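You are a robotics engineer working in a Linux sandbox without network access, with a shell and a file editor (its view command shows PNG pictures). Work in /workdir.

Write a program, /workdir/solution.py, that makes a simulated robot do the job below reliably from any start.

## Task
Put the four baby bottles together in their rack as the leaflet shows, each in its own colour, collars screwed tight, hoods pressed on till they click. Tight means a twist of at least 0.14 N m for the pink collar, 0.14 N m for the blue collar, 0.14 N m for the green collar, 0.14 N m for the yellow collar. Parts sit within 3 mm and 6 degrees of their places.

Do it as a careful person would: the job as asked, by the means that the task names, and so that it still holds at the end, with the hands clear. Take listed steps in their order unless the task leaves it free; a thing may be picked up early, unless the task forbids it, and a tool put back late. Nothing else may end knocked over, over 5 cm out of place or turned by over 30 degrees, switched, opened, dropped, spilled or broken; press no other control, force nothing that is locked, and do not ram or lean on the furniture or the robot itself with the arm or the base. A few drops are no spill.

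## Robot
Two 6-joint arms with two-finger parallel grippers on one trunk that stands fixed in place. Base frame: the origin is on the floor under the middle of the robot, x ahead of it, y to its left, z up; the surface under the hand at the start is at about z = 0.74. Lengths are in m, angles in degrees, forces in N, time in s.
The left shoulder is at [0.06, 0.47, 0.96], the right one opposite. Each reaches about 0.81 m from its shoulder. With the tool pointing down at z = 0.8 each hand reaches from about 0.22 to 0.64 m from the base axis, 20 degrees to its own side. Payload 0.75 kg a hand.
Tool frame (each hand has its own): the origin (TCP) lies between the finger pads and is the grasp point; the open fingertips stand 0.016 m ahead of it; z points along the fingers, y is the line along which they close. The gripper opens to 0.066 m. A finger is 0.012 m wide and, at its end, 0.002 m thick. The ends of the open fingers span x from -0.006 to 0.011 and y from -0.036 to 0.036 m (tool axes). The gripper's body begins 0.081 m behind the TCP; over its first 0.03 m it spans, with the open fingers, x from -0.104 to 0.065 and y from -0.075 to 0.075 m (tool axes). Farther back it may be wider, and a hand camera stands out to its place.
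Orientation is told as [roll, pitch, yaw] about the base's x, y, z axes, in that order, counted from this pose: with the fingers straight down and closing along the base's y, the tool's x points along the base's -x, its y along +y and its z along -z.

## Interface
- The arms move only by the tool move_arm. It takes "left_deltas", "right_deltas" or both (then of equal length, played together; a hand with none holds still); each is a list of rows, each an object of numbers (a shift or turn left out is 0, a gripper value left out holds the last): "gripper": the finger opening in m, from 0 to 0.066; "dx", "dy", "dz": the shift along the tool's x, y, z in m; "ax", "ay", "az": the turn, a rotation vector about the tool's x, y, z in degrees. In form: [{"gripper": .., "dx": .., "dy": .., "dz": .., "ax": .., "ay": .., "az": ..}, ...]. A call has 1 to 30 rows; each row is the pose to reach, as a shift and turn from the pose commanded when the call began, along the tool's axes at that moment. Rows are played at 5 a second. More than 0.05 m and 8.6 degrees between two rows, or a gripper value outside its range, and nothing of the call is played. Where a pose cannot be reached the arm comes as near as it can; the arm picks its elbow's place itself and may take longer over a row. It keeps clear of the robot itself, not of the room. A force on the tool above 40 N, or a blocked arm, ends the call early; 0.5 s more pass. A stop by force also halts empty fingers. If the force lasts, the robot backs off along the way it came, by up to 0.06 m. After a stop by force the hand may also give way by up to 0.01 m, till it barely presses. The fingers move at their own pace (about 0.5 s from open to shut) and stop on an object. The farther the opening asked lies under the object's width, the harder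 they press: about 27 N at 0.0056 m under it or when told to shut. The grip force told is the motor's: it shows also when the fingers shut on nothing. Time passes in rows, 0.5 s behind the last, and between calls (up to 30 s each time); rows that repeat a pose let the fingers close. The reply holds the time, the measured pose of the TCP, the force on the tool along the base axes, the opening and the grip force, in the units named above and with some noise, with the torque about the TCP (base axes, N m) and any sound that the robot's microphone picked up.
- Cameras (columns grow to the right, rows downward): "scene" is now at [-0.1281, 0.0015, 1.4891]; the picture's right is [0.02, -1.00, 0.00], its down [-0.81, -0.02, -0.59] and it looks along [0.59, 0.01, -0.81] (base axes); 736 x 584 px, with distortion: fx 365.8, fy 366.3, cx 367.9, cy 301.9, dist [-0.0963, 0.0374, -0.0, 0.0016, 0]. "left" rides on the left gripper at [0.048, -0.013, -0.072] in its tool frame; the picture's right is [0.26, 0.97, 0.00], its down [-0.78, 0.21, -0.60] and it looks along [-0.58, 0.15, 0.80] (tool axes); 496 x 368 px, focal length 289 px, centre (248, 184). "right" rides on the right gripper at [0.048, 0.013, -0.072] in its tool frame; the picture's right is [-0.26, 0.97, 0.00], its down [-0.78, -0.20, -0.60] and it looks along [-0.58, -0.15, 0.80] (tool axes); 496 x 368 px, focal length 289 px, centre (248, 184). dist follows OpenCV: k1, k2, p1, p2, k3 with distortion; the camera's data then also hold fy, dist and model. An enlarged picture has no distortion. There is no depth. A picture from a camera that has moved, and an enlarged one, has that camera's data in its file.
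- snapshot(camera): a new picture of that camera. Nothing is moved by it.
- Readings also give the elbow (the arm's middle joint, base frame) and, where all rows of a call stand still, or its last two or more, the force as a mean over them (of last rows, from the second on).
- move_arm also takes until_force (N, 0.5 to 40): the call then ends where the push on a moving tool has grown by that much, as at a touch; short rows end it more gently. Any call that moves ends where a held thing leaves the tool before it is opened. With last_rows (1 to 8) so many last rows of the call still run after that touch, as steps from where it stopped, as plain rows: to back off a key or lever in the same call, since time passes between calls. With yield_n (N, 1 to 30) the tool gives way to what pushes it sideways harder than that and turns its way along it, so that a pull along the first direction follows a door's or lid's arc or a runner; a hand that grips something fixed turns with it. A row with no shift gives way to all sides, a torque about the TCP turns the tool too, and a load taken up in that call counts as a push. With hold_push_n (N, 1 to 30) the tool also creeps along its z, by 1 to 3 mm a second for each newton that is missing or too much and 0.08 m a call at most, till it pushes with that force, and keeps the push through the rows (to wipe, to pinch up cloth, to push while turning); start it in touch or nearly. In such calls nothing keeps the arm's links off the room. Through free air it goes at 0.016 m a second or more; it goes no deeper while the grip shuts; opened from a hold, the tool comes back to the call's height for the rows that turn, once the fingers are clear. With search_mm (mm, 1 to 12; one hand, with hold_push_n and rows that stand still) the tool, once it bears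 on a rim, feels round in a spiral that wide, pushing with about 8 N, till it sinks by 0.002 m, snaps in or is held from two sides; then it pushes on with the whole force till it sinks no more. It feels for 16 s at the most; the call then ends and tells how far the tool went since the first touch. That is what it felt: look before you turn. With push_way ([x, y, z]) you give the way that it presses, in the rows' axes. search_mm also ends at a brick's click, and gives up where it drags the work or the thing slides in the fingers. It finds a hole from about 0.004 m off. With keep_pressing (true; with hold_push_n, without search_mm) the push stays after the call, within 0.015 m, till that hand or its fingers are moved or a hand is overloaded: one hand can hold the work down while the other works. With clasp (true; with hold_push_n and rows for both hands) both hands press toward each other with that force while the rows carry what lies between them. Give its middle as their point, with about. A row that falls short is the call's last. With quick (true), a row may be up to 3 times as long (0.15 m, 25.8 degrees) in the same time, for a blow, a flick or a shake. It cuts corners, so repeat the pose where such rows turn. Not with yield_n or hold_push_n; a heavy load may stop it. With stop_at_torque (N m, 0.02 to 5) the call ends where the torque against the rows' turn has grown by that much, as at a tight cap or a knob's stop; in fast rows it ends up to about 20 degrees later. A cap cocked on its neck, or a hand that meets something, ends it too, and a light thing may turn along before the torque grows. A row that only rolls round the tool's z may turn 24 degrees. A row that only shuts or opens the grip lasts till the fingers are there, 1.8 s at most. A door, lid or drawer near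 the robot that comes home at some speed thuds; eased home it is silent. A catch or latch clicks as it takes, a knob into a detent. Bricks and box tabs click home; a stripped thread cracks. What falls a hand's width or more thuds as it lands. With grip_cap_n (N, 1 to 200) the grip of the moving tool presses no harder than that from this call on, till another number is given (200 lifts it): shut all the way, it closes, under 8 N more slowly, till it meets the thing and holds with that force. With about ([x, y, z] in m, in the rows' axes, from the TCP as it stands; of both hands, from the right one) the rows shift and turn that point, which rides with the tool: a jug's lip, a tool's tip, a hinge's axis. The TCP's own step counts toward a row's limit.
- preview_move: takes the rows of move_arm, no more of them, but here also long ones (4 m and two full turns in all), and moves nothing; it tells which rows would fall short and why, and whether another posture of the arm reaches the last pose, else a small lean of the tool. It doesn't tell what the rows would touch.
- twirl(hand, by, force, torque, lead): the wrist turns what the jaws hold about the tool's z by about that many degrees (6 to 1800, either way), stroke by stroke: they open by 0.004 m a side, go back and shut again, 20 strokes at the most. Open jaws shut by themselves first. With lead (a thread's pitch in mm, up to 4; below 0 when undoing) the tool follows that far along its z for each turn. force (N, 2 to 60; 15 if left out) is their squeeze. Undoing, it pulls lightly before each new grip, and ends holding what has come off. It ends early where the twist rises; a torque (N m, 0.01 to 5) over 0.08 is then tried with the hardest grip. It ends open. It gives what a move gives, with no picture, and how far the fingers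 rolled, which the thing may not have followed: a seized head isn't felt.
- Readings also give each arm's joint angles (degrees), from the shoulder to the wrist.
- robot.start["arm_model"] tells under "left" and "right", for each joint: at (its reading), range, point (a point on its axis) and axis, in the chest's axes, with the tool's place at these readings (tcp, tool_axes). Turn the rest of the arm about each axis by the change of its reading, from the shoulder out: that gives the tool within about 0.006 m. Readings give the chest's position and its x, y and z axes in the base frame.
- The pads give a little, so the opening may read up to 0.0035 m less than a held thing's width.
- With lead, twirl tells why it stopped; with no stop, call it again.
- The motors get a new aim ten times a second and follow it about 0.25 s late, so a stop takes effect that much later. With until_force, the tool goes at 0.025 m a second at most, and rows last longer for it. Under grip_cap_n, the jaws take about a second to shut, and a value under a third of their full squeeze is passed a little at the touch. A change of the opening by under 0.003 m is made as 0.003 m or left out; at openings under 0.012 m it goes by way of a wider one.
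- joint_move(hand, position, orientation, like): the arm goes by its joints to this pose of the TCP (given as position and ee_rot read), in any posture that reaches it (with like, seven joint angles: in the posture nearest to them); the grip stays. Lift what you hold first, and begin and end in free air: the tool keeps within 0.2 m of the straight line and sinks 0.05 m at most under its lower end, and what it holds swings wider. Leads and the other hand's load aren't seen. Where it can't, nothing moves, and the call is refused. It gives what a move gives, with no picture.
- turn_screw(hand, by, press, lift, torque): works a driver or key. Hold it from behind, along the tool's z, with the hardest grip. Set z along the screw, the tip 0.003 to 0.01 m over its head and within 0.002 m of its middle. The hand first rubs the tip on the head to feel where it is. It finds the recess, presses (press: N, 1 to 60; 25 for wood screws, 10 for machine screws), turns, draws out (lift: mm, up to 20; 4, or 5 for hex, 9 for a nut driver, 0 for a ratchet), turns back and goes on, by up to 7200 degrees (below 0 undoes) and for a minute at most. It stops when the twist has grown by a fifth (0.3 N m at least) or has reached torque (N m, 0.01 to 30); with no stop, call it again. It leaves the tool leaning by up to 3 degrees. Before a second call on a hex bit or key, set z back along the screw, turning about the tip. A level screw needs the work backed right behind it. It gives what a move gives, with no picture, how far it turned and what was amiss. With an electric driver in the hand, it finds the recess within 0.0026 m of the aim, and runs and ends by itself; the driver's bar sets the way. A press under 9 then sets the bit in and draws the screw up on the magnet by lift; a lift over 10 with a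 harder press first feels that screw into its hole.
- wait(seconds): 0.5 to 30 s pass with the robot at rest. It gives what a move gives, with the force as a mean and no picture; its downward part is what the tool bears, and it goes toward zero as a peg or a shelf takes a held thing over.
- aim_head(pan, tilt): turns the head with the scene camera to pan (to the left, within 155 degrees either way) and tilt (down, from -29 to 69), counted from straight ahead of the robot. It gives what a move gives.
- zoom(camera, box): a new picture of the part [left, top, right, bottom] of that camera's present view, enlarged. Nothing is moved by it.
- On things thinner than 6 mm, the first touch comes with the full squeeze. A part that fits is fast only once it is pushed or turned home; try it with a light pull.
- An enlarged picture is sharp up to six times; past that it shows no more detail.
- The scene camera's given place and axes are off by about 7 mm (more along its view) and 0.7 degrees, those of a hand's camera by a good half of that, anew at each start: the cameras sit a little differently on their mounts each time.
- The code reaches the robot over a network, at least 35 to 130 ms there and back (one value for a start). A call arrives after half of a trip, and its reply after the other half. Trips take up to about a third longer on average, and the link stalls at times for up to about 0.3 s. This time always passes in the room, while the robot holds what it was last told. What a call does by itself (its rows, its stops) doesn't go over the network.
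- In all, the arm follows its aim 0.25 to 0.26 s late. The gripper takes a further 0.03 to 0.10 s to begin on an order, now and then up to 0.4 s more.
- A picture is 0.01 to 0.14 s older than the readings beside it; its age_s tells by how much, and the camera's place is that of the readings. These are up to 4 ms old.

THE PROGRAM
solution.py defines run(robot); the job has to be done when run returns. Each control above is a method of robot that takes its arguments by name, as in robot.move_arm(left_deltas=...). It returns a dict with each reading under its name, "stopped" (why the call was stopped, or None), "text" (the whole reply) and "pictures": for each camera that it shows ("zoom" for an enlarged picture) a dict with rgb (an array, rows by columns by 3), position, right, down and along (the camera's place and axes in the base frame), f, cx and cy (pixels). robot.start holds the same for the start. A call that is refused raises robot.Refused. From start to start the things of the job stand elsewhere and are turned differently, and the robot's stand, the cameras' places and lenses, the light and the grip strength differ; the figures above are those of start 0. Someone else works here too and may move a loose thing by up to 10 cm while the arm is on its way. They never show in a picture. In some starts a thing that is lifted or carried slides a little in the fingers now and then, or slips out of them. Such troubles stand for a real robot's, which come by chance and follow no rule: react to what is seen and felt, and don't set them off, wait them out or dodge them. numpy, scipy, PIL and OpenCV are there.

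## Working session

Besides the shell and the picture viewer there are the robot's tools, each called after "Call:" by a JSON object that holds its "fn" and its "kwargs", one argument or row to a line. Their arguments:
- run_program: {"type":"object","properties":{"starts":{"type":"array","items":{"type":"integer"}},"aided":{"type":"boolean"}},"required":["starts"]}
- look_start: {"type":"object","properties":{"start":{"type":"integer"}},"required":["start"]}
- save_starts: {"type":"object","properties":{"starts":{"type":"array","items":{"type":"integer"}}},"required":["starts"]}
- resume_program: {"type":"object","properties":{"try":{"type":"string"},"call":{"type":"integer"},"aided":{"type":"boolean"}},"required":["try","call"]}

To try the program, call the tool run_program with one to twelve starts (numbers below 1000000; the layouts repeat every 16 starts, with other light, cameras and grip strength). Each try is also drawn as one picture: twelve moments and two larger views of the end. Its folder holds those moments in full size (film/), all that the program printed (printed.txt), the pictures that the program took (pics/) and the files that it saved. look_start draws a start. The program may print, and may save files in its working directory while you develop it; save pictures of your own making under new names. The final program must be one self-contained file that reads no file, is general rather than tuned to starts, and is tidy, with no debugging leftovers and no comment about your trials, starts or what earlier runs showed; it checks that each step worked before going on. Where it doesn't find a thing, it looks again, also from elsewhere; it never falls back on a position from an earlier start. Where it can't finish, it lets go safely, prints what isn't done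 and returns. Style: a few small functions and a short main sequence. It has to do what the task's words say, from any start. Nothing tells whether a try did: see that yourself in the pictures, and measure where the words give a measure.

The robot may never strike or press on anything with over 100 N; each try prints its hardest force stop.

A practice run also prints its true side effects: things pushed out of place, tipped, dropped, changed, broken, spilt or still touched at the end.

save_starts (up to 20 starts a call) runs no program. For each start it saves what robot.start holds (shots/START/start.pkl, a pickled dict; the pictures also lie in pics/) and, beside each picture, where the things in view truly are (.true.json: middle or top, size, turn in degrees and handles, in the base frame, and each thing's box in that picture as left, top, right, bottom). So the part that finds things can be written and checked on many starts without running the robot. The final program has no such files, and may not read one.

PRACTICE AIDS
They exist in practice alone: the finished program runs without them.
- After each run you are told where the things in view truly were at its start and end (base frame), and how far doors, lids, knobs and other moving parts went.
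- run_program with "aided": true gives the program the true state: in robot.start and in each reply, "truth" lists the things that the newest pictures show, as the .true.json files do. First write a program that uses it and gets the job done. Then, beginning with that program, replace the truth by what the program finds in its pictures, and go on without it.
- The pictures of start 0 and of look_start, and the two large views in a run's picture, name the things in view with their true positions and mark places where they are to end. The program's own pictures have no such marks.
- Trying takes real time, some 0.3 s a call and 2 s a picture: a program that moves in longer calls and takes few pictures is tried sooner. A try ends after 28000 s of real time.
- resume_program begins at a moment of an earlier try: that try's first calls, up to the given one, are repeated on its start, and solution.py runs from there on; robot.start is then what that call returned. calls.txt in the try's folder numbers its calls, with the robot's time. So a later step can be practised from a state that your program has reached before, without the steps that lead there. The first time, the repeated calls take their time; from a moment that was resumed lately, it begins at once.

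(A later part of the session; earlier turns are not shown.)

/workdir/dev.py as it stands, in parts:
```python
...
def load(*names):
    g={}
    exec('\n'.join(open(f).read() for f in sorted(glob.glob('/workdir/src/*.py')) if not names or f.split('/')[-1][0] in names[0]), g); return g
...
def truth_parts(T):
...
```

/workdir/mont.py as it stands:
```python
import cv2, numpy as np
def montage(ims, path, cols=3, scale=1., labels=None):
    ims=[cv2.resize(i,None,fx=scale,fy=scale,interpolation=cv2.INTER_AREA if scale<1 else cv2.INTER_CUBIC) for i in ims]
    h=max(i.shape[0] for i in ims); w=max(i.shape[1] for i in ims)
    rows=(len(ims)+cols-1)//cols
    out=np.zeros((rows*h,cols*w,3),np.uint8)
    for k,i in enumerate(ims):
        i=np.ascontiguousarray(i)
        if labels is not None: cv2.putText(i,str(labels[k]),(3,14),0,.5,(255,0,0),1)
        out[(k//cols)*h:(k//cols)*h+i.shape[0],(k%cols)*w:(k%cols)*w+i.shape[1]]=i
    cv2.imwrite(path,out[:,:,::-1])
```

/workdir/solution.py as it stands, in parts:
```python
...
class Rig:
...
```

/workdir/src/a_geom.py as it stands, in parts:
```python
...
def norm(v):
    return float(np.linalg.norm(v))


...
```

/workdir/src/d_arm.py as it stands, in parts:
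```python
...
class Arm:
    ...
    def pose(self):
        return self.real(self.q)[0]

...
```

```bash
cd /workdir && cat src/e_survey.py src/f_plan.py src/g_bench.py
```

```text
# ---------------------------------------------------------------- finding the parts

FLOOR = TABLE + 0.003
RING_FOOT = TABLE + 0.0095
ALL_PARTS = [(kind, c) for kind in ('ring', 'bottle', 'collar', 'hood') for c in COLOURS] + [('vent', 'vent'), ('teat', 'teat')] * 4


def table_edge(view, behind):
    """The x at which the table top ends toward the robot, going from a point on it."""
    xs, ys = np.arange(behind[0], 0.15, -0.002), behind[1] + np.linspace(-0.06, 0.06, 13)
    strip = sample(view.smooth, view.pixel(np.array([[(x, y, TABLE) for y in ys] for x in xs])))
    change = np.median(np.linalg.norm(tint(strip[6:]) - tint(strip[:-6]), axis=2), axis=1)
    return xs[6 + np.argmax(change > 0.4 * change.max())]


def patches(view, colour, known, span):
    """For each patch of the colour within a span of x that no known part covers, a grid of pixels over it."""
    mask = (view.like(colour) > 0.55).astype(np.uint8)
    for part in known:
        if alike(part.colour, colour):
            points, normals = part.shape.contour(part.pose.into(view.pose.p), 0.006)
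            cv2.fillConvexPoly(mask, cv2.convexHull(view.pixel(part.pose.out(points + 0.003 * normals)).astype(np.int32)), 0)
    mask = cv2.morphologyEx(mask, cv2.MORPH_OPEN, np.ones((3, 3)))
    for left, top, width, height, area in cv2.connectedComponentsWithStats(mask)[2][1:]:
        middle = view.on_level(np.array([[left + width / 2, top + height / 2]]), FLOOR + 0.03)[0]
        mm = view.scale(middle) / 1000
        if 200 < area / mm ** 2 < 20000 and span[0] - 0.02 < middle[0] < span[1] + 0.05:
            yield np.mgrid[left:left + width:2.5 * mm, top:top + height:2.5 * mm].reshape(2, -1).T


def stances(kind, usual):
    """How a part of this kind may rest: the lean of its axis and the z of its middle."""
    rests = [(lean, FLOOR + height) for lean, height in SHAPES[kind].rests()]
    if kind == 'ring':
        return [(0, RING_FOOT + SHAPES[kind].height / 2)]
    if kind == 'vent':
        return [(0, rests[0][1] + 0.011)] + rests[:2 if usual else None]
    return rests[:1 if usual else None]


def guesses(view, kind, colour, pixels, usual, known):
    """The parts of this kind that might make a patch, each with its match and its weight of evidence."""
    for lean, z in stances(kind, usual):
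        places, found = view.on_level(pixels, z), []
        for yaw in range(0, 360 if 0 < lean < 179 else 1, 15):
            part = Part(kind, colour, Pose(places.mean(0), turn(UP * yaw) @ turn([0, lean, 0])))
            part = part.shifted(places.mean(0) - part.middle)
            scores = match(view, part, places - part.middle)
            found.append((scores.max(), part.shifted(places[scores.argmax()] - part.middle)))
        score, part = max(found, key=lambda f: f[0])
        if score > 0.3:
            shift, score = seek(view, [part], 0.002, known)
            part = part.shifted(shift)
            outline = view.pixel(part.outline(view.pose.p, known)[0]).astype(np.float32)
            if len(outline):
                yield part, score, (score - (0.6 if lean else 0.5)) * cv2.arcLength(cv2.convexHull(outline), True) / view.scale(part.middle), view


def same_thing(a, b, eye):
    """Whether two finds take the same place, or stem from the same patch of colour."""
    close = 0.7 * (a.shape.radius + b.shape.radius)
    aside = norm(np.cross(unit(a.bulk - eye), b.bulk - eye))
    return norm(a.middle - b.middle) < close or alike(a.colour, b.colour) and aside < 0.6 * close


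def find_parts(views, wanted, known, span):
    """Finds the wanted parts: first the clear ones as they usually stand or lie, then the rest."""
    wanted, found = list(wanted), []
    for usual, least in ((True, 0.8), (True, 0.6), (False, 0.55), (False, 0.45)):
        options = []
        for view, colour in itertools.product(views, sorted({c for _, c in wanted})):
            kinds = sorted({k for k, c in wanted if c == colour})
            for pixels, kind in itertools.product(patches(view, colour, known + found, span), kinds):
                options += guesses(view, kind, colour, pixels, usual, known + found)
        for part, score, _, view in sorted(options, key=lambda option: -option[2]):
            fresh = not any(same_thing(part, other, view.pose.p) for other in known + found)
            if fresh and score > least and (part.kind, part.colour) in wanted and span[0] < part.middle[0] < span[1]:
                wanted.remove((part.kind, part.colour))
                part.score = score
                found.append(part)
    return found


def find_holders(view, span):
    """The empty vent holders, each told by its dark bore in a white rim."""
    grey = view.smooth.mean(2)
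    mm = view.scale(view.on_level(view.size[None] / 2, FLOOR)[0]) / 1000
    rim = cv2.morphologyEx(grey, cv2.MORPH_CLOSE, cv2.getStructuringElement(cv2.MORPH_ELLIPSE, (int(6 * mm) * 2 + 1,) * 2))
    _, _, boxes, middles = cv2.connectedComponentsWithStats((grey < 0.55 * rim).astype(np.uint8))
    found = []
    for (_, _, width, height, area), middle in zip(boxes[1:], middles[1:]):
        top = view.on_level(middle[None], FLOOR + SHAPES['holder'].height)[0]
        ring = sample(view.smooth, view.pixel(top + 0.006 * turn(np.outer(range(0, 360, 45), UP))[:, 0])[None])[0]
        white = np.linalg.norm(tint(ring), axis=1).max() < 0.2 and ring.mean(1).min() > 0.7 * rim[int(middle[1]), int(middle[0])]
        if white and 15 < area / mm ** 2 < 80 and max(width, height) < 13 * mm and span[0] < top[0] < span[1]:
            found.append(Part('holder', None, Pose(top - UP * SHAPES['holder'].height)))
    return found


# ---------------------------------------------------------------- choosing grasps and ways

PAD = np.array([0.0025, 0, 0.010])
TIP_CORNERS = np.array([[0.011, 0, 0.016], [-0.006, 0, 0.016]])
SPINS = [Pose([0, 0, 0], turn(UP * angle)) for angle in range(0, 360, 15)]
Grip = namedtuple('Grip', 'width height force')
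FROM_ABOVE = dict(bottle=Grip(0.0376, 0.084, 12), vent=Grip(0.0144, 0.0465, 9), teat=Grip(0.0296, 0.005, 7),
                  collar=Grip(0.0528, 0.003, 16), hood=Grip(0.05, 0.022, 9))  # height: of the fingertips
FROM_ANY_SIDE = dict(bottle=[(Grip(0.051, 0.04, 12), 60, 120)], teat=[(Grip(0.0366, 0.001, 7), 70, 130)],
                     vent=[(Grip(0.0076, 0.018, 12), 70, 130), (Grip(0.037, 0.044, 9), 60, 130)],
                     collar=[(Grip(0.0528, 0.006, 16), 80, 180)], hood=[(Grip(0.052, 0.01, 9), 70, 180)])  # of the pads
Plan = namedtuple('Plan', 'cost arm part grip grasp colour')


def tool_on(height, tilt, tips=True):
    """The tool's pose in a part's axes: leaning off the axis by tilt, the fingertips or the pads at a height."""
    R = turn([0, -tilt, 0]) @ DOWNWARD
    return Pose(UP * (height - tips * ((TIP_CORNERS - PAD) @ R[2]).min()) - R @ PAD, R)


def all_round(frame, tool):
    return [frame @ spin @ tool for spin in SPINS]


def spread_for(grip):
    return min(grip.width + 0.014, OPEN)


def gripper_points(arm, opening):
    """Points on the fingers, the body and the camera, in the tool's axes; the fingertips come first."""
    fingers = [(PAD[0] + i * (0.0085 + 0.15 * s), side * (opening / 2 + j * (0.002 + 0.25 * s)), 0.016 - s)
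               for s in (0, 0.008, 0.016, 0.025, 0.035, 0.05, 0.065, 0.08) for i in (-1, 0, 1) for j in (0, 1) for side in (-1, 1)]
    body = list(itertools.product(np.linspace(-0.104, 0.065, 9), np.linspace(-0.075, 0.075, 8), [-0.081]))
    wrist = list(itertools.product((-0.06, 0, 0.06), (-0.06, 0, 0.06), (-0.13, -0.2)))
    return np.vstack([fingers, body, wrist, arm.mount.p + 0.018 * np.vstack([np.eye(3), -np.eye(3)])])


def pose_costs(arm, poses, opening, things, wall=np.inf, lift=0.05):
    """How poor each pose is: stretched, twisted, or near to things, the table or whatever stands behind a wall."""
    R, p = np.array([pose.R for pose in poses]), np.array([pose.p for pose in poses])
    way = p + R @ WRIST - arm.shoulder
    stretch = np.maximum(np.linalg.norm(way, axis=1), np.linalg.norm(way + UP * lift, axis=1))
    twist = np.degrees(np.arccos(np.clip((R[:, :2, 1] * unit(way[:, 1::-1] * [-1, 1])).sum(1), -1, 1)))
    costs = np.where(stretch < REACH, np.maximum(stretch - 0.57, 0) * 200 + twist * 0.03, np.inf)
    columns = np.vstack([[[9, 9, 0, 0]]] + [t.columns() for t in things if norm((t.middle - p.mean(0))[:2]) < 0.26])
    local = gripper_points(arm, opening)
    for i in np.flatnonzero(costs < np.inf):
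        points = poses[i].out(local)
        aside = np.linalg.norm(points[:, None, :2] - columns[:, :2], axis=2) - columns[:, 2]
        room = min(np.maximum(aside, points[:, 2:] - columns[:, 3]).min(), points[48:, 2].min() - FLOOR - 0.008,
                   (wall + 0.2 * (points[:, 2] - TABLE) - points[:, 0]).min(), 4 * (points[:, 2].min() - FLOOR) + 0.008)
        costs[i] += max(0.014 - room, 0) * 800 + 40 * (room < 0.001)
    return costs


def cheapest(arm, poses, costs):
    """The cheapest of the poses that the arm can take, with its cost."""
    for i in np.argsort(costs)[:30]:
        if costs[i] < np.inf and arm.posture(poses[i]) is not None:
            return costs[i], poses[i]
    return np.inf, None


def carried_points(arm):
    points = gripper_points(arm, arm.width)
    if arm.held:
        r, z = arm.held.shape.skin.T
        points = np.vstack([points] + [arm.held.pose.out(spin.out(np.c_[r, 0 * r, z])) for spin in SPINS[::3]])
    return points


def travel(arm, goal, things):
    """Goes up, across above all things, and down to the goal."""
    top, points = max([thing.columns()[:, 3].max() for thing in things], default=0.9), carried_points(arm)
    stops = [arm.within_reach(pose.shifted(UP * max(top + 0.025 - pose.out(points)[:, 2].min(), 0))) for pose in (arm.pose, goal)]
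    short = norm(goal.p - arm.pose.p) < 0.045 and norm(turn_of(goal.R @ arm.pose.R.T)) < 20
    arm.parked = False
    if arm.move(*([] if short else stops), arm.within_reach(goal))['stopped']:
        raise Trouble(f'the {arm.side} arm was stopped on its way')


def park(arm, things):
    if not arm.parked:
        travel(arm, arm.facing(np.array([0.3, np.sign(arm.shoulder[1]) * 0.55, 1.04])), things)
    arm.parked = True


# ---------------------------------------------------------------- what stands where

class Bench:
    """The loose parts, the vent holders, and for each colour the stack that has grown on its ring."""

    def __init__(self, rig):
        self.rig, self.loose, self.holders, self.stacks = rig, [], [], {}
        self.edge = 0.2

    def things(self, *but):
        return [t for t in self.loose + self.holders + sum(self.stacks.values(), []) if not any(t is b for b in but)]

    @property
    def span(self):
        return self.edge, self.edge + 0.42

    def wall(self, part):
        """The x behind which the leaflet may stand."""
        return max(self.edge + 0.37, part.middle[0] + 0.035)

    def go(self, arm, goal):
        park(self.rig.other(arm), self.things())
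        travel(arm, goal, self.things())

    def overview(self):
        for arm in self.rig.arms:
            park(arm, self.things())
        return [self.rig.look(np.array([0.48, y, 0.77]), 0.48) for y in (0.03, 0.36, -0.35)]

    def find_rack(self):
        for _ in range(3):
            view = self.overview()[0]
            rings = find_parts([view], ALL_PARTS[:4], [], (0.25, 0.75))
            if len(rings) == 4 and all(abs(norm(r.middle - np.mean([r.middle for r in rings], 0)) - 0.0636) < 0.008 for r in rings):
                self.stacks = {ring.colour: [ring] for ring in rings}
                return view
        raise Trouble('the rack is not to be seen')

    def follow_rack(self, view):
        """Finds the stacks again if they no longer stand where they stood."""
        parts = sum(self.stacks.values(), [])
        if len(parts) == 4:
            self.find_rack()
        elif seek(view, parts, 0.002)[1] < 0.5:
            shift = seek(view, parts, 0.11)[0]
            for colour, stack in self.stacks.items():
                stack = [part.shifted(shift) for part in stack]
                self.stacks[colour] = [part.shifted(seek(view, stack, 0.02)[0]) for part in stack]

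    def survey(self):
        views, wanted = self.overview(), list(ALL_PARTS)
        self.follow_rack(views[0])
        known = sum(self.stacks.values(), [])
        for part in known + [arm.held for arm in self.rig.arms if arm.held]:
            wanted.remove((part.kind, part.colour))
        self.loose = find_parts(views, wanted, known, self.span)
        self.holders = [holder for view in views for holder in find_holders(view, self.span)]
        return views


def sightings(view, marks, radius):
    """Where the marks' middles lie in the camera's axes: (index, place, weight matrix) for each clear one."""
    shown = [mark for mark in marks if view.shows(view.pixel(mark.middle), 0)]
    shift = seek(view, shown, radius)[0] if shown else np.zeros(3)
    marks, found = [mark.shifted(shift) for mark in marks], []
    for index, mark in enumerate(marks):
        if view.shows(view.pixel(mark.middle), 15):
            others = [m for m in marks if m is not mark]
            shift, score = seek(view, [mark], 0.006 + radius / 6, others)
            part, share, information = fit([view], mark.shifted(shift), [10, 10, 10, 0.01, 0.01], others)
            if score > 0.5 and share > 0.55:
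                noise = np.linalg.inv(information[:3, :3]) * 4 + (0.6 if part.kind in ('bottle', 'hood') else 0.3) ** 2 * np.eye(3)
                found.append((index, view.pose.into(part.middle), np.linalg.cholesky(np.linalg.inv(noise)).T @ view.pose.R))
    return found


def adjust(rig, marks, seen):
    """Finds the errors of the arms and the head, and the marks' places, that explain all sightings."""
    guess = np.r_[rig.left.errors, rig.right.errors, rig.errors, np.ravel([mark.middle * 1000 for mark in marks])]
    spread = np.r_[Arm.SPREAD, Arm.SPREAD, 5, 5, 8, 0.5, 0.5, 0.5]
    levels = 1000 * np.array([stances(mark.kind, True)[0][1] for mark in marks])
    leeway = np.array([0.5 if mark.kind == 'ring' else 2 for mark in marks])

    def misses(x):
        middles = x[34:].reshape(-1, 3)
        out = [x[:34] / spread, (middles[:, 2] - levels) / leeway, (x[34:] - guess[34:]) / 30]
        for view, found in seen:
            errors = x[:14] if view.arm is rig.left else x[14:28]
            eye = view.arm.real(view.q, errors)[0] @ view.arm.eye(errors) if view.arm else rig.eye(x[28:34])
            out += [weight @ (eye.into(middles[i] / 1000) - place) * 1000 for i, place, weight in found]
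        return np.concatenate(out)

    x = guess + least_squares(lambda step: misses(guess + step), 0 * guess, loss='soft_l1', f_scale=1.5, max_nfev=12,
                              x_scale=20, diff_step=None).x
    rig.left.errors, rig.right.errors, rig.errors = x[:14], x[14:28], x[28:34]
    rig.misses = misses(x)
    return [mark.shifted(middle / 1000 - mark.middle) for mark, middle in zip(marks, x[34:].reshape(-1, 3))]


def calibrate(bench):
    """Looks at the parts from many poses, to learn how far the arms' and cameras' readings are off."""
    rig, views = bench.rig, bench.survey()
    rings = [stack[0] for stack in bench.stacks.values()]
    marks = rings + [part for part in bench.loose if part.kind != 'vent' and part.pose.lean < 1]
    seen = [(view, sightings(view, marks, 0.003)) for view in views]
    rack = np.mean([ring.middle for ring in rings], 0)
    for arm in rig.arms:
        own = np.mean([mark.middle for mark in marks if (mark.middle[1] - rack[1]) * arm.shoulder[1] > 0], 0)
        for count, (point, reach, z, tilt, roll) in enumerate((
                (rack, 0.52, 0.95, 0, 0), (rack, 0.58, 0.9, 15, 0), (rack, 0.54, 0.91, 0, 80), (rack, 0.54, 0.91, 0, -80),
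                (own, 0.5, 0.94, 0, -90), (own, 0.42, 0.94, 0, 0), (own, 0.5, 0.94, 0, 90), (own, 0.44, 0.93, 25, 0))):
            way = (point - arm.shoulder) * [1, 1, 0]
            point = arm.shoulder * [1, 1, 0] + unit(way) * min(norm(way), reach) + UP * z
            bench.go(arm, arm.facing(np.minimum(point, [bench.edge + 0.26, 9, 9]), tilt, roll=roll))
            view = arm.look()
            seen.append((view, sightings(view, marks, 0.06 if count < 2 else 0.03)))
            if count in (0, 1, 3, 7):
                marks = adjust(rig, marks, seen)
        if sum(len(found) > 0 for view, found in seen if view.arm is arm) < 5:
            raise Trouble(f'the {arm.side} hand\'s camera makes out too few parts')


def look_round(bench):
    """Finds the rack, the table's edge and the parts, before and after the calibration."""
    rig = bench.rig
    rig.call('aim_head', pan=0, tilt=48)
    rig.head = rig.robot.snapshot(camera='scene')['pictures']['scene']
    for step in (calibrate, Bench.survey):
        view = bench.find_rack()
        middles = np.array([stack[0].middle for stack in bench.stacks.values()])
        bench.edge = table_edge(view, (middles[:, 0].min() - 0.055, middles[:, 1].mean()))
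        step(bench)
    bench.edge = max(bench.edge, min(part.middle[0] for part in bench.loose) - 0.1)
```

```bash
cd /workdir && cat src/h_handle.py; cat exp_common.py; cat dev.py; cat show.py
```

```text
# ---------------------------------------------------------------- picking up

SEATS = dict(bottle=-0.0005, vent=0.0553, teat=0.045, collar=-0.0078, hood=0.0145)  # above the foot of the part below


def seat_of(bench, kind, colour):
    return Pose(bench.stacks[colour][-1].pose.p + UP * SEATS[kind])


def put_costs(bench, arm, kind, colour, tool):
    poses = all_round(seat_of(bench, kind, colour), tool)
    return poses, pose_costs(arm, poses, spread_for(FROM_ABOVE[kind]), bench.things(*bench.stacks[colour]))


def upright_plans(bench, arm, parts, colours):
    """Plans that take a standing part from above and put it in place with the same grasp."""
    kind = parts[0].kind
    grip = FROM_ABOVE[kind]
    for tilt in range(0, 46, 5):
        tool = tool_on(grip.height, tilt)
        puts = {colour: put_costs(bench, arm, kind, colour, tool)[1].min() for colour in colours}
        for part in parts:
            colour = min((c for c in colours if part.colour in (c, kind)), key=puts.get)
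            poses = all_round(part.pose, tool)
            costs = pose_costs(arm, poses, spread_for(grip), bench.things(part), bench.wall(part))
            costs += puts[colour] + 0.12 * abs(tilt - 12)
            yield from (Plan(cost, arm, part, grip, pose, colour) for cost, pose in zip(costs, poses))


def fallen_plans(bench, arm, parts):
    """Plans that take a part from any side, to hand it over."""
    for part in parts:
        for grip, least, most in FROM_ANY_SIDE[part.kind]:
            poses = [pose for tilt in range(least, most + 1, 10) for sign in (1, -1)
                     for pose in all_round(part.pose, tool_on(grip.height, sign * tilt, False)) if pose.lean > 130]
            if poses:
                costs = pose_costs(arm, poses, spread_for(grip), bench.things(part), bench.wall(part))
                yield from (Plan(cost + 20 + 0.1 * (180 - pose.lean) + 15 * abs(pose.R[2, 1]), arm, part, grip, pose, None)
                            for cost, pose in zip(costs, poses))


def best_plan(bench, parts, colours):
    plans = []
    for arm in bench.rig.arms:
        near = [part for part in parts if norm(part.middle - arm.shoulder) < 0.8]
        standing = [part for part in near if part.pose.lean < 35]
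        plans += upright_plans(bench, arm, standing, colours) if standing else []
        plans += fallen_plans(bench, arm, [part for part in near if part.pose.lean >= 35])
    for plan in sorted(plans, key=lambda plan: plan.cost)[:60]:
        if plan.cost < np.inf and plan.arm.posture(plan.grasp) is not None:
            return plan
    raise Trouble(f'there is no way to take the {parts[0]}')


def examine(bench, plan):
    """Looks at the part from above its grasp, and gives it as it is found there."""
    arm, part = plan.arm, plan.part
    top = max(part.columns()[:, 3].max(), FLOOR + 0.065)
    rise = top + 0.025 - plan.grasp.out(TIP_CORNERS)[:, 2].min()
    pose = plan.grasp.shifted(UP * rise)
    bench.go(arm, pose.shifted(pose.R[:, 0] * (0.02 + max(rise * pose.R[2, 0] * -1, 0))))
    arm.grip(OPEN)
    view, others = arm.look(), bench.things(part)
    pixels = view.pixel(part.bulk + np.array(list(itertools.product(np.arange(-0.03, 0.03, 0.0025), repeat=2))) @ np.eye(3)[:2])
    shift, score = seek(view, [part], 0.012, others)
    options = [(part.shifted(shift), score, 0)]
    if part.kind == 'vent' and part.middle[2] < 0.8 or part.pose.lean > 35:
        options += [guess[:3] for guess in guesses(view, part.kind, part.colour, pixels, part.kind == 'vent', others)]
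    fits = [fit([view], found, [5, 5, 2.5, 8, 4] if found.pose.lean > 1 else [5, 5, 2, 0.1, 0.1], others)[:2] + (score,)
            for found, score, _ in options]
    found, share, score = max(fits, key=lambda f: f[1] + f[2])
    note('examine', view, found, [(round(f[0].pose.lean), round(f[0].pose.p[2], 3), round(f[1], 2), round(float(f[2]), 2)) for f in fits], (found.middle - part.middle) * 1000)
    if score < 0.45 or share < 0.4:
        raise Trouble(f'the {part} is not where it was')
    bench.loose = [found if other is part else other for other in bench.loose]
    return found, view


def close_on(arm, part, grip, grasp, back, things=()):
    """Comes in to the grasp from this far back, shuts the fingers and checks the width."""
    arm.move(grasp.shifted(back), grip=spread_for(grip))
    arm.settle(grasp.shifted(back), 0.0015, 3)
    arm.move(grasp, step=0.008)
    arm.settle(grasp, 0.0018, 2)
    note('at', arm.look(), part, (arm.pose.p - grasp.p) * 1000, arm.force)
    arm.grip(0, grip_cap_n=grip.force)
    if not -0.0055 < arm.width - grip.width < 0.004:
        width = arm.width
        arm.grip(spread_for(grip))
        arm.move(grasp.shifted(back), step=0.01)
        raise Trouble(f'the fingers shut to {width} m, not on the {part}')
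    held = arm.pose.inv() @ part.pose
    arm.held, arm.held_width = part.at(held.shifted([0, -held.out(UP * grip.height)[1], 0])), arm.width


def check_hold(arm, others):
    """Looks how the part sits in the fingers, as it may have slid."""
    view, part = arm.look(), arm.load
    found, share, _ = fit([view], part, [1.5, 1.5, 1, 0.4, 0.4], others)
    slid = part.shifted(seek(view, [part], 0.012, others, arm.pose.R.T[::2])[0])
    slid, better, _ = fit([view], slid, [4, 4, 4, 6, 6], others, (7, 5, 3, 2, 1.5, 1.5), part)
    note('hold', view, found, round(share, 2), arm.pose.R.T @ (found.pose.p - part.pose.p) * 1000, round(better, 2), arm.pose.R.T @ (slid.pose.p - part.pose.p) * 1000, turn_of(slid.pose.R @ part.pose.R.T), arm.width)
    arm.held = part.at(arm.pose.inv() @ (slid if better > share + 0.12 else found).pose)
    return view


def take(bench, parts, colours):
    """Picks up the handiest of the parts. Gives the arm that holds it."""
    plan = best_plan(bench, parts, colours)
    for _ in range(3):
        before = plan
        part, view = examine(bench, plan)
        plan = best_plan(bench, [part], colours)
        note('plan', None, part, plan.arm.side, round(plan.cost, 1), round(180 - plan.grasp.lean), plan.grip.width, plan.colour)
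        if plan.arm is before.arm and norm(plan.grasp.p - before.grasp.p) < 0.012 and norm(turn_of(plan.grasp.R @ before.grasp.R.T)) < 35:
            break
    arm, grip, grasp = plan.arm, plan.grip, plan.grasp
    clear = max(part.shape.height - grip.height, 0) + 0.008
    back = part.pose.axis * clear if plan.colour else -grasp.axis * 0.03
    if plan.arm is not before.arm or norm(turn_of(grasp.R @ arm.pose.R.T)) > 35:
        bench.go(arm, grasp.shifted(back + UP * 0.02))
    close_on(arm, part, grip, grasp, back)
    bench.loose = [other for other in bench.loose if other is not part]
    bench.origin = arm.pose
    if part.in_holder:
        bench.holders.append(Part('holder', None, Pose([*part.pose.p[:2], FLOOR])))
    arm.move(arm.within_reach(arm.pose.shifted(UP * 0.05)), step=0.012)
    check_hold(arm, bench.things())
    return arm if plan.colour else hand_over(bench, arm, colours)


def meeting(bench, giver, taker, colours):
    """Poses of both hands in free air in which the taker gets the part from above its top."""
    kind, options = giver.held.kind, []
    grip, mine = FROM_ABOVE[kind], giver.held.pose.inv()
    giver_points = cKDTree(mine.out(gripper_points(giver, giver.width)))
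    frames = [Pose([0.36, 0, 1.0], turn([-np.sign(taker.shoulder[1]) * lean, 0, 0])) for lean in (0, 25, 50, 75, 100)]
    for tilt in (10, 20, 30, -20, -30):
        tool = tool_on(grip.height, tilt)
        put = min(put_costs(bench, taker, kind, c, tool)[1].min() for c in colours if giver.held.colour in (c, kind))
        points = np.vstack([tool.out(gripper_points(taker, opening)) for opening in (grip.width, spread_for(grip))])
        room = np.array([giver_points.query(spin.out(points))[0].min() for spin in SPINS])
        bodies = np.array([giver_points.query(spin.out(points[points[:, 2] > points[:, 2].min() + 0.05]))[0].min() for spin in SPINS])
        tight = np.maximum(0.01 - room, 0) * 2000 + np.maximum(0.035 - bodies, 0) * 600 + put + 0.1 * abs(tilt - 15)
        for frame in frames:
            gives, takes = all_round(frame, mine), all_round(frame, tool)
            a, b = (pose_costs(arm, poses, 0.03, [], lift=0) + [12 * (1 + pose.axis[2]) + 8 * pose.axis[1] * np.sign(arm.shoulder[1])
                                                               for pose in poses] for arm, poses in ((giver, gives), (taker, takes)))
            options += [(a[i] + b[j] + tight[j - i], gives[i], takes[j], (SPINS[j - i] @ tool))
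                        for i in range(len(SPINS)) for j in range(len(SPINS))]
    for cost, give, get, tool in sorted(options, key=lambda option: option[0])[:200]:
        if cost < np.inf and giver.posture(give) is not None and taker.posture(get) is not None:
            note('meeting', None, giver.held, round(cost, 1), giver.posture(give), taker.posture(get))
            return give, tool
    raise Trouble(f'the hands cannot pass the {giver.held}')


def hand_over(bench, giver, colours):
    """Passes a part that was picked up lying to the other hand. Gives that arm."""
    taker, grip = bench.rig.other(giver), FROM_ABOVE[giver.held.kind]
    give, tool = meeting(bench, giver, taker, colours)
    bench.go(giver, give)
    check_hold(giver, [])
    part = giver.load
    back = part.pose.axis * (part.shape.height - grip.height + 0.012)
    taker.grip(OPEN)
    travel(taker, (part.pose @ tool).shifted(back + part.pose.axis * 0.07), bench.things())
    views = []
    for extra in (0.03, 0):
        taker.move((part.pose @ tool).shifted(back + part.pose.axis * extra), step=0.015)
        views.append(taker.look())
        shift, score = seek(views[-1], [part], 0.012, (), part.pose.R.T[:2])
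        part, share, _ = fit(views, part.shifted(shift), [5, 5, 5, 5, 5])
        note('offered', views[-1], part, round(share, 2), (part.pose.p - giver.load.pose.p) * 1000, turn_of(part.pose.R @ giver.load.pose.R.T))
    if share < 0.4:
        raise Trouble(f'the {taker.side} hand does not make out the {part}')
    close_on(taker, part, grip, part.pose @ tool, back)
    giver.held = None
    giver.grip(min(giver.width + 0.014, OPEN))
    giver.move(giver.pose.shifted(-giver.pose.axis * 0.06), step=0.012)
    away = np.sign(giver.shoulder[1]) * np.array([0, 0.1, 0])
    giver.move(giver.within_reach(giver.pose.shifted(away)))
    park(giver, bench.things())
    check_hold(taker, [])
    return taker


# ---------------------------------------------------------------- putting in place

def locate(bench, view, colour, others=()):
    """Puts a stack's place right from a picture of its top part."""
    stack = bench.stacks[colour]
    top, others = stack[-1], [*bench.things(stack[-1]), *others]
    shift, score = seek(view, [top], 0.015, [other for other in others if other not in stack])
    others = [other.shifted(shift) if other in stack else other for other in others]
    found, share, _ = fit([view], top.shifted(shift), [5, 5, 1, 0.1, 0.1], others)
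    note('locate', view, found, round(float(score), 2), round(share, 2), (found.pose.p - top.pose.p) * 1000)
    if score < 0.4 or share < 0.4:
        raise Trouble(f'the {top} is not where it was')
    bench.stacks[colour] = [part.shifted((found.pose.p - top.pose.p) * [1, 1, 0]) for part in stack]


def side_view(arm, view, pose, target):
    """A pose beside this one from which the target shows past the fingers and what they hold."""
    def shown(option):
        view.pose = option @ arm.eye()
        points = target.outline(view.pose.p, [arm.held.at(option @ arm.held.pose)])[0]
        return view.sees(view.pixel(points)[None]).sum() * view.shows(view.pixel(target.middle), 50) if len(points) else 0
    options = [arm.within_reach(pose.shifted(pose.R @ [x, y, 0] * [1, 1, 0])) for x in (0.01, 0.03, 0.05) for y in (-0.07, -0.05, 0.05, 0.07)]
    return max(options, key=lambda option: shown(option) * (1 - 2 * norm(option.p - pose.p)))


def put(bench, arm, colours):
    """Sets the held part on the stack where it belongs. Gives that stack's colour."""
    kind = arm.held.kind

    def aim(colour):
        poses, costs = put_costs(bench, arm, kind, colour, arm.held.pose.inv())
        return (*cheapest(arm, poses, costs + [0.5 * (norm(turn_of(p.R @ arm.pose.R.T)) > 10) for p in poses]), colour)

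    cost, pose, colour = min((aim(c) for c in colours if arm.held.colour in (c, kind)), key=lambda a: a[0])
    if pose is None:
        raise Trouble(f'the {arm.held} cannot be brought to its place')
    seat = seat_of(bench, kind, colour)
    clear = max(part.columns()[:, 3].max() for part in bench.stacks[colour]) - seat.p[2] + 0.006
    top = max(thing.columns()[:, 3].max() for stack in bench.stacks.values() for thing in stack)
    bench.go(arm, side_view(arm, arm.look(), pose.shifted(UP * (max(top - seat.p[2], clear) + 0.015)), bench.stacks[colour][-1]))
    view = check_hold(arm, bench.things())
    locate(bench, view, colour, [arm.load])
    seat, pose = seat_of(bench, kind, colour), aim(colour)[1]
    if pose is None:
        raise Trouble(f'the {arm.held} cannot be brought to its place')
    arm.move(arm.within_reach(pose.shifted(UP * (arm.pose.p[2] - pose.p[2]))), pose.shifted(UP * clear), step=0.02)
    arm.settle(pose.shifted(UP * clear), 0.0008, 4, arm.held.pose.p)
    note('above', arm.look(), arm.load, (arm.load.pose.p - seat.p) * 1000)
    lower(arm, pose, seat, clear)
    part = arm.held.at(seat)
    let_go(arm, max(part.shape.height - FROM_ABOVE[kind].height, 0.02) + 0.015)
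    check_seat(bench, arm, part, colour)
    return colour


def lower(arm, pose, seat, clear):
    """Lowers the held part till it bears; if it hangs on a rim, rocks it in."""
    arm.move(pose, step=0.005)
    arm.move(pose, pose, push=3)
    note('down', arm.look(), arm.load, (arm.load.pose.p - seat.p) * 1000, arm.force)
    for radius in (0.002, 0.004):
        if arm.load.pose.p[2] - seat.p[2] > 0.004:
            arm.move(*[pose.shifted(spin.out(np.array([radius, 0, 0]))) for spin in SPINS[::2]], pose, push=2)
            note('rocked', None, arm.load, (arm.load.pose.p - seat.p) * 1000, arm.force)
    if arm.load.pose.p[2] - seat.p[2] > 0.005:
        arm.move(pose.shifted(UP * clear), step=0.01)
        raise Trouble(f'the {arm.held} does not go down')


def let_go(arm, rise):
    pose = arm.pose
    arm.move(pose, pose)
    arm.held = None
    arm.grip(min(arm.width + 0.014, OPEN))
    arm.move(arm.within_reach(pose.shifted(UP * rise)), step=0.012)


def check_seat(bench, arm, part, colour):
    """Looks whether the part sits on its stack; if it sits askew, it counts as loose again."""
    arm.move(arm.pose.shifted(arm.pose.R[:, 0] * [0.025, 0.025, 0] + UP * 0.01), grip=OPEN)
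    view, others = arm.look(), bench.things()
    shift, score = seek(view, [part], 0.008, others)
    found, share, _ = fit([view], part.shifted(shift), [3, 3, 1.5, 3, 3], others, prior=part)
    note('seat', view, found, round(float(score), 2), round(share, 2), (found.pose.p - part.pose.p) * 1000, round(found.pose.lean, 1))
    if score < 0.35 or share < 0.3:
        raise Trouble(f'the {part} is not on its stack')
    if norm((found.bulk - part.bulk)[:2]) > 0.0045 or found.pose.lean > 7:
        bench.askew = found
        raise Trouble(f'the {part} sits askew')
    bench.stacks[colour].append(part)
import pickle, time
np.set_printoptions(precision=2,suppress=True,linewidth=170)
def truth_parts(T):
    out=[]
    for t in T:
        n=t['name'].split(); kind={'tube':'vent'}.get(n[-1],n[-1]); col=n[0] if n[0] in COLOURS else kind
        if kind=='rack': rack=[*t['centre'][:2],t['yaw']+90]
        elif t['tilt']==0: out.append(Part(kind,col,Pose(np.r_[t['centre'][:2],t['foot_top_z'][0]])))
    return rack,out
SHOTS=[]
def keep(tag,view):
    SHOTS.append(dict(tag=tag,rgb=view.rgb.astype(np.uint8),f=view.f,cx=view.centre[0]+.5,cy=view.centre[1]+.5,p=view.pose.p,R=view.pose.R,side=view.arm and view.arm.side,q=getattr(view,'q',None),tool=view.arm and (view.arm.pose.p,view.arm.pose.R),width=view.arm and view.arm.width)); return view
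def dump(rig): pickle.dump(dict(shots=SHOTS,log=getattr(rig,'log',None),cal=(rig.left.errors,rig.right.errors,rig.errors),head={k:v for k,v in rig.head.items()}),open('data.pkl','wb'))
def park(arm):
    s=np.sign(arm.shoulder[1]); arm.move(arm.facing(np.array([.3,s*.55,1.03])))
PAD=np.array([.0025,0,.010])
TIPS=dict(bottle=.084,vent=.0465,teat=.0045,collar=.003,hood=.02)
WIDTH=dict(bottle=.0376,vent=.0144,teat=.0296,collar=.0528,hood=.05)
def hold_pose(arm,foot,kind,tilt,yaw=0,roll=0):
    g=arm.facing(foot,tilt,yaw,roll); g=g.shifted(foot-g.out(PAD))
    low=g.out(np.array([[.011,0,.016],[-.006,0,.016]]))[:,2].min()
    return g.shifted(UP*(foot[2]+TIPS[kind]-low))
def least_tilt(arm,p,z):
    for t in range(0,50,5):
        g=arm.facing(np.array([p[0],p[1],z]),t)
        if norm(g.out(np.array([0,0,-.2]))-arm.shoulder)<.585: return t
    return 50
def lift(arm,z):
    p=arm.pose.shifted(UP*(z-arm.pose.p[2])); v=p.out(np.array([0,0,-.2]))-arm.shoulder
    if norm(v)>.595: p=p.shifted(-unit(v*[1,1,0])*(norm(v)-.595)*1.2)
    return p
def travel(arm,g,z=.93):
    a=lift(arm,max(z,arm.pose.p[2])); p=g.shifted(UP*max(0,z-g.p[2])); v=p.out(np.array([0,0,-.2]))-arm.shoulder
    if norm(v)>.595: p=p.shifted(-unit(v*[1,1,0])*(norm(v)-.595)*1.2)
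    arm.move(a,p,g)
def TR(rig,names,near=None,view=True):
    r=rig.robot.zoom(camera='scene',box=[120,150,620,450]) 
    for t in r.get('truth',[]):
        if any(n in t['name'] for n in names) and (near is None or norm(np.array(t['centre'][:2])-near[:2])<.04): print('    T',t['name'],t['centre'],t['yaw'],t['tilt'])
def ST(arm,tag=''):
    l=arm.rig.last; s=arm.side; snd=[x for x in l['text'].split('\n') if not x.startswith(('left_','right_','chest','head','time','left j','right j'))]
    print(f"  {tag} t={l['time_s']} p={arm.pose.p*1000} F={l[s+'_force']} T={l[s+'_torque']} g={arm.width},{l[s+'_grip_force']} {snd}")
def pick(arm,part,tilt,force,yaw=0,roll=0):
    g=hold_pose(arm,part.pose.p,part.kind,tilt,yaw,roll); arm.grip(min(OPEN,WIDTH[part.kind]+.02))
    travel(arm,g.shifted(UP*.04)); v=keep('pre_'+part.kind,arm.look()); q,s=seek(v,part,.012); q,sh,A=fit([v],q,[5,5,1,.1,.1])
    print('pick',part,round(s,2),round(sh,2),(q.pose.p-part.pose.p)*1000)
    g=hold_pose(arm,q.pose.p,part.kind,tilt,yaw,roll); arm.settle(g.shifted(UP*.02),.0015,2); arm.move(g,step=.007); print('  err',(arm.pose.p-g.p)*1000); arm.settle(g,.0015,3)
    keep('at_'+part.kind,arm.look()); arm.grip(0,grip_cap_n=force); ST(arm,'gripped'); held=arm.pose.inv()@q.pose
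    arm.move(arm.pose.shifted(UP*.06),step=.015); v=keep('held_'+part.kind,arm.look()); e=q.at(arm.pose@held); f,sh,A=fit([v],e,[1,1,1,.3,.3]); print('  held',round(sh,2),(f.pose.p-e.pose.p)*1000,round(f.pose.lean,1),np.sqrt(np.diag(np.linalg.inv(A))))
    held.p[1]=0; arm.held=q.at(held) if q.kind=='bottle' else f.at(arm.pose.inv()@f.pose)
def tool_for(arm,foot,yaw=0):
    h=arm.held.pose; t=np.degrees(np.arccos(-h.axis[2])); g=arm.facing(foot,t,yaw); p=g@h
    g=g.turned(swing(p.axis,UP),p.p); return g.shifted(foot-p.p)
def lower(arm,foot,above,yaw=0,over=.002):
    g=tool_for(arm,foot,yaw); travel(arm,g.shifted(UP*(above+.01)),.96); arm.move(g.shifted(UP*above)); arm.settle(g.shifted(UP*above),.0008,4,arm.held.pose.p)
    print('  above',((arm.pose@arm.held.pose).p-foot)*1000); keep('above_'+arm.held.kind,arm.look()); keep('scene',arm.rig.look(foot+UP*.03,.16))
    arm.move(g.shifted(-UP*over),step=.004); print('  down',((arm.pose@arm.held.pose).p-foot)*1000); ST(arm); keep('down_'+arm.held.kind,arm.look()); keep('scene',arm.rig.look(foot+UP*.03,.16))
def release(arm):
    arm.grip(min(OPEN,WIDTH[arm.held.kind]+.012)); ST(arm,'open'); arm.move(arm.pose.shifted(UP*.06),step=.012); keep('after_'+arm.held.kind,arm.look()); arm.held=None
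def setup(robot,cal):
    resumed='arm_model' not in robot.start or robot.start.get('time_s',1)>0
    if resumed: robot.start=pickle.load(open(f'/workdir/shots/{cal.split("start")[1]}/start.pkl','rb'))
    rig=Rig(robot)
    if resumed: rig.call('wait',seconds=.5)
    rig.log=[]; D=pickle.load(open(f'/workdir/runs/{cal}/data.pkl','rb')); rig.left.errors,rig.right.errors,rig.errors=D['cal']; rig.head=D['head']; return rig
def run(robot):
    rig=setup(robot,'007_start0')
    try: body(rig)
    finally: dump(rig)
import glob, pickle, json, sys
def load(*names):
    g={}
    exec('\n'.join(open(f).read() for f in sorted(glob.glob('/workdir/src/*.py')) if not names or f.split('/')[-1][0] in names[0]), g); return g
globals().update({k:v for k,v in load().items() if not k.startswith('__')})
from mont import montage
np.set_printoptions(precision=2,suppress=True,linewidth=170)
def loadpic(path):
    p=json.load(open(path[:-4]+'.json')); p['rgb']=cv2.imread(path)[:,:,::-1].copy(); return p
def draw(view, parts, scale=1, col=(255,0,0), im=None, gap=.002):
    if im is None: im = cv2.resize(view.rgb.astype(np.uint8), None, fx=scale, fy=scale, interpolation=cv2.INTER_CUBIC)
    for s in parts:
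        for u in view.pixel(s.outline(view.pose.p,[o for o in parts if o is not s],gap)[0]):
            if np.abs(u).max() < 1e4: cv2.circle(im, tuple(int(a) for a in np.round(((u + .5) * scale - .5) * 16)), 12, col, -1, cv2.LINE_AA, 4)
    return im
def truth_parts(T):
    out=[]
    for t in T:
        n=t['name'].split(); kind={'tube':'vent'}.get(n[-1],n[-1]); col=n[0] if n[0] in COLOURS else kind
        if kind=='rack':
            R=turn([0,0,t['yaw']+90])
            out+=[Part('ring',c,Pose(np.r_[t['centre'][:2],.769-SHAPES['ring'].height]+R@[a*.045,b*.045,0])) for c,a,b in (('pink',1,1),('blue',1,-1),('green',-1,1),('yellow',-1,-1))]
        elif t['tilt']==0: out.append(Part(kind,col,Pose(np.r_[t['centre'][:2],t['foot_top_z'][0]])))
    return out
def shot_view(s):
    v=View(s,Pose(s['p'],s['R'])); v.tag=s['tag']; v.tool=s['tool'] and Pose(*s['tool']); v.side=s['side']; v.width=s.get('width'); v.q=s.get('q'); return v
def run_data(name):
    D=pickle.load(open(f'/workdir/runs/{name}/data.pkl','rb')); D['views']=[shot_view(s) for s in D['shots']]; return D
from dev import *
import sys
D=run_data(sys.argv[1]); pats=sys.argv[2].split(',') if len(sys.argv)>2 else ['']
V=[(i,v) for i,v in enumerate(D['views']) if any((p.isdigit() and int(p)==i) or (not p.isdigit() and p in v.tag) for p in pats)]
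print([(i,v.tag) for i,v in enumerate(D['views'])])
w=int(sys.argv[4]) if len(sys.argv)>4 else 400
montage([cv2.resize(v.rgb.astype(np.uint8),(w,w*3//4),interpolation=cv2.INTER_AREA) for i,v in V],'v/a.png',int(sys.argv[3]) if len(sys.argv)>3 else 4,labels=[f'{i} {v.tag}' for i,v in V])
```

View /workdir/start0/pics/000_scene.png

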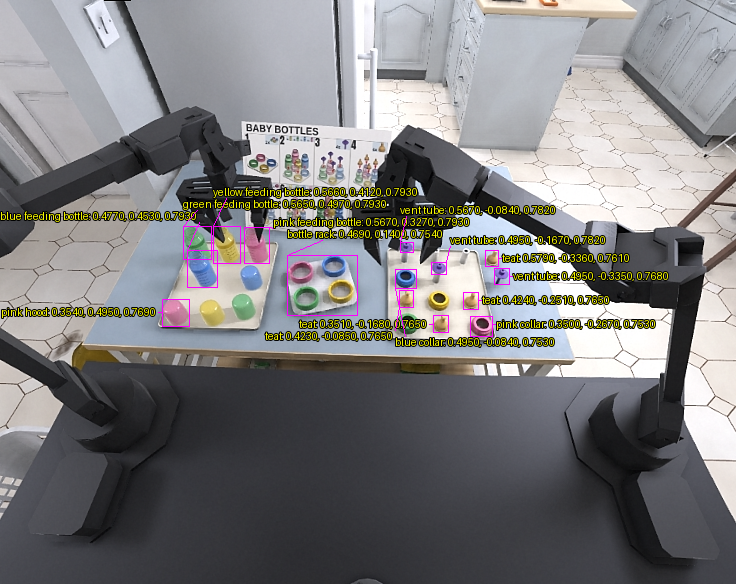

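```bash
cd /workdir && cat > t9.py <<'EOF'
from dev import *
class R: pass
def rig_of(n):
    r=R(); r.start=pickle.load(open(f'shots/{n}/start.pkl','rb')); return Rig(r)
if __name__=='__main__':
  for n in range(16):
    rig=rig_of(n)
    T=[t for f in glob.glob(f'shots/{n}/pics/*scene*.true.json') for t in (lambda j: j if isinstance(j,list) else j.get('things',j))(json.load(open(f)))]
    rack=[t for t in T if 'rack' in t['name']][0]
    rings=[p for p in truth_parts(T) if p.kind=='ring']
    xs=[t['centre'][0] for t in T if 'rack' not in t['name']]
    d=lambda a:[round(norm((r.pose.p-a.shoulder)[:2]),3) for r in rings]
    print(n,rack['centre'][:2],round(rack['yaw']),'minx',min(xs),'L',d(rig.left),'R',d(rig.right))
EOF
python3 t9.py; ls runs; grep -l "side effect" -r runs/*/printed.txt | head -3; ls runs/015_start0
```

```text
0 [0.469, 0.14] -74 minx 0.35 L [0.518, 0.588, 0.463, 0.54] R [0.798, 0.742, 0.732, 0.671]
1 [0.549, -0.005] -88 minx 0.407 L [0.684, 0.746, 0.618, 0.686] R [0.739, 0.682, 0.674, 0.611]
2 [0.441, -0.019] -97 minx 0.348 L [0.623, 0.684, 0.556, 0.623] R [0.653, 0.581, 0.607, 0.528]
3 [0.479, 0.006] -84 minx 0.357 L [0.619, 0.688, 0.562, 0.638] R [0.698, 0.64, 0.635, 0.571]
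4 [0.441, 0.097] -87 minx 0.348 L [0.534, 0.597, 0.47, 0.54] R [0.746, 0.677, 0.695, 0.62]
5 [0.563, 0.028] -91 minx 0.448 L [0.678, 0.733, 0.606, 0.667] R [0.771, 0.71, 0.711, 0.644]
6 [0.496, 0.051] -94 minx 0.348 L [0.614, 0.668, 0.541, 0.602] R [0.742, 0.672, 0.692, 0.617]
7 [0.457, 0.019] -92 minx 0.357 L [0.602, 0.665, 0.537, 0.606] R [0.693, 0.624, 0.642, 0.567]
8 [0.497, 0.114] -98 minx 0.342 L [0.582, 0.626, 0.502, 0.552] R [0.791, 0.714, 0.75, 0.669]
9 [0.443, -0.042] -101 minx 0.349 L [0.646, 0.703, 0.576, 0.64] R [0.636, 0.562, 0.593, 0.513]
10 [0.482, -0.039] 79 minx 0.407 L [0.658, 0.598, 0.725, 0.67] R [0.541, 0.619, 0.594, 0.666]
11 [0.583, 0.099] -72 minx 0.458 L [0.635, 0.704, 0.578, 0.653] R [0.834, 0.792, 0.758, 0.712]
12 [0.606, 0.048] -74 minx 0.448 L [0.683, 0.753, 0.627, 0.703] R [0.814, 0.774, 0.736, 0.692]
13 [0.399, 0.092] -108 minx 0.287 L [0.528, 0.569, 0.447, 0.495] R [0.711, 0.625, 0.692, 0.603]
14 [0.537, 0.048] 86 minx 0.394 L [0.632, 0.574, 0.7, 0.648] R [0.641, 0.714, 0.7, 0.768]
15 [0.506, 0.032] -101 minx 0.42 L [0.641, 0.688, 0.563, 0.615] R [0.733, 0.659, 0.69, 0.61]
002_start0
003_start0
004_start0
005_start0
005_start1
006_start1
006_start10
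006_start11
006_start4
006_start5
006_start6
006_start8
006_start9
007_start0
008_start0
009_start0
010_start0
011_start0
012_start0
013_start0
014_start0
015_start0
016_start16
016_start18
016_start23
016_start28
016_start29
016_start30
calls.txt
data.pkl
film
film.png
pics
printed.txt
solution.py
state.pkl
```

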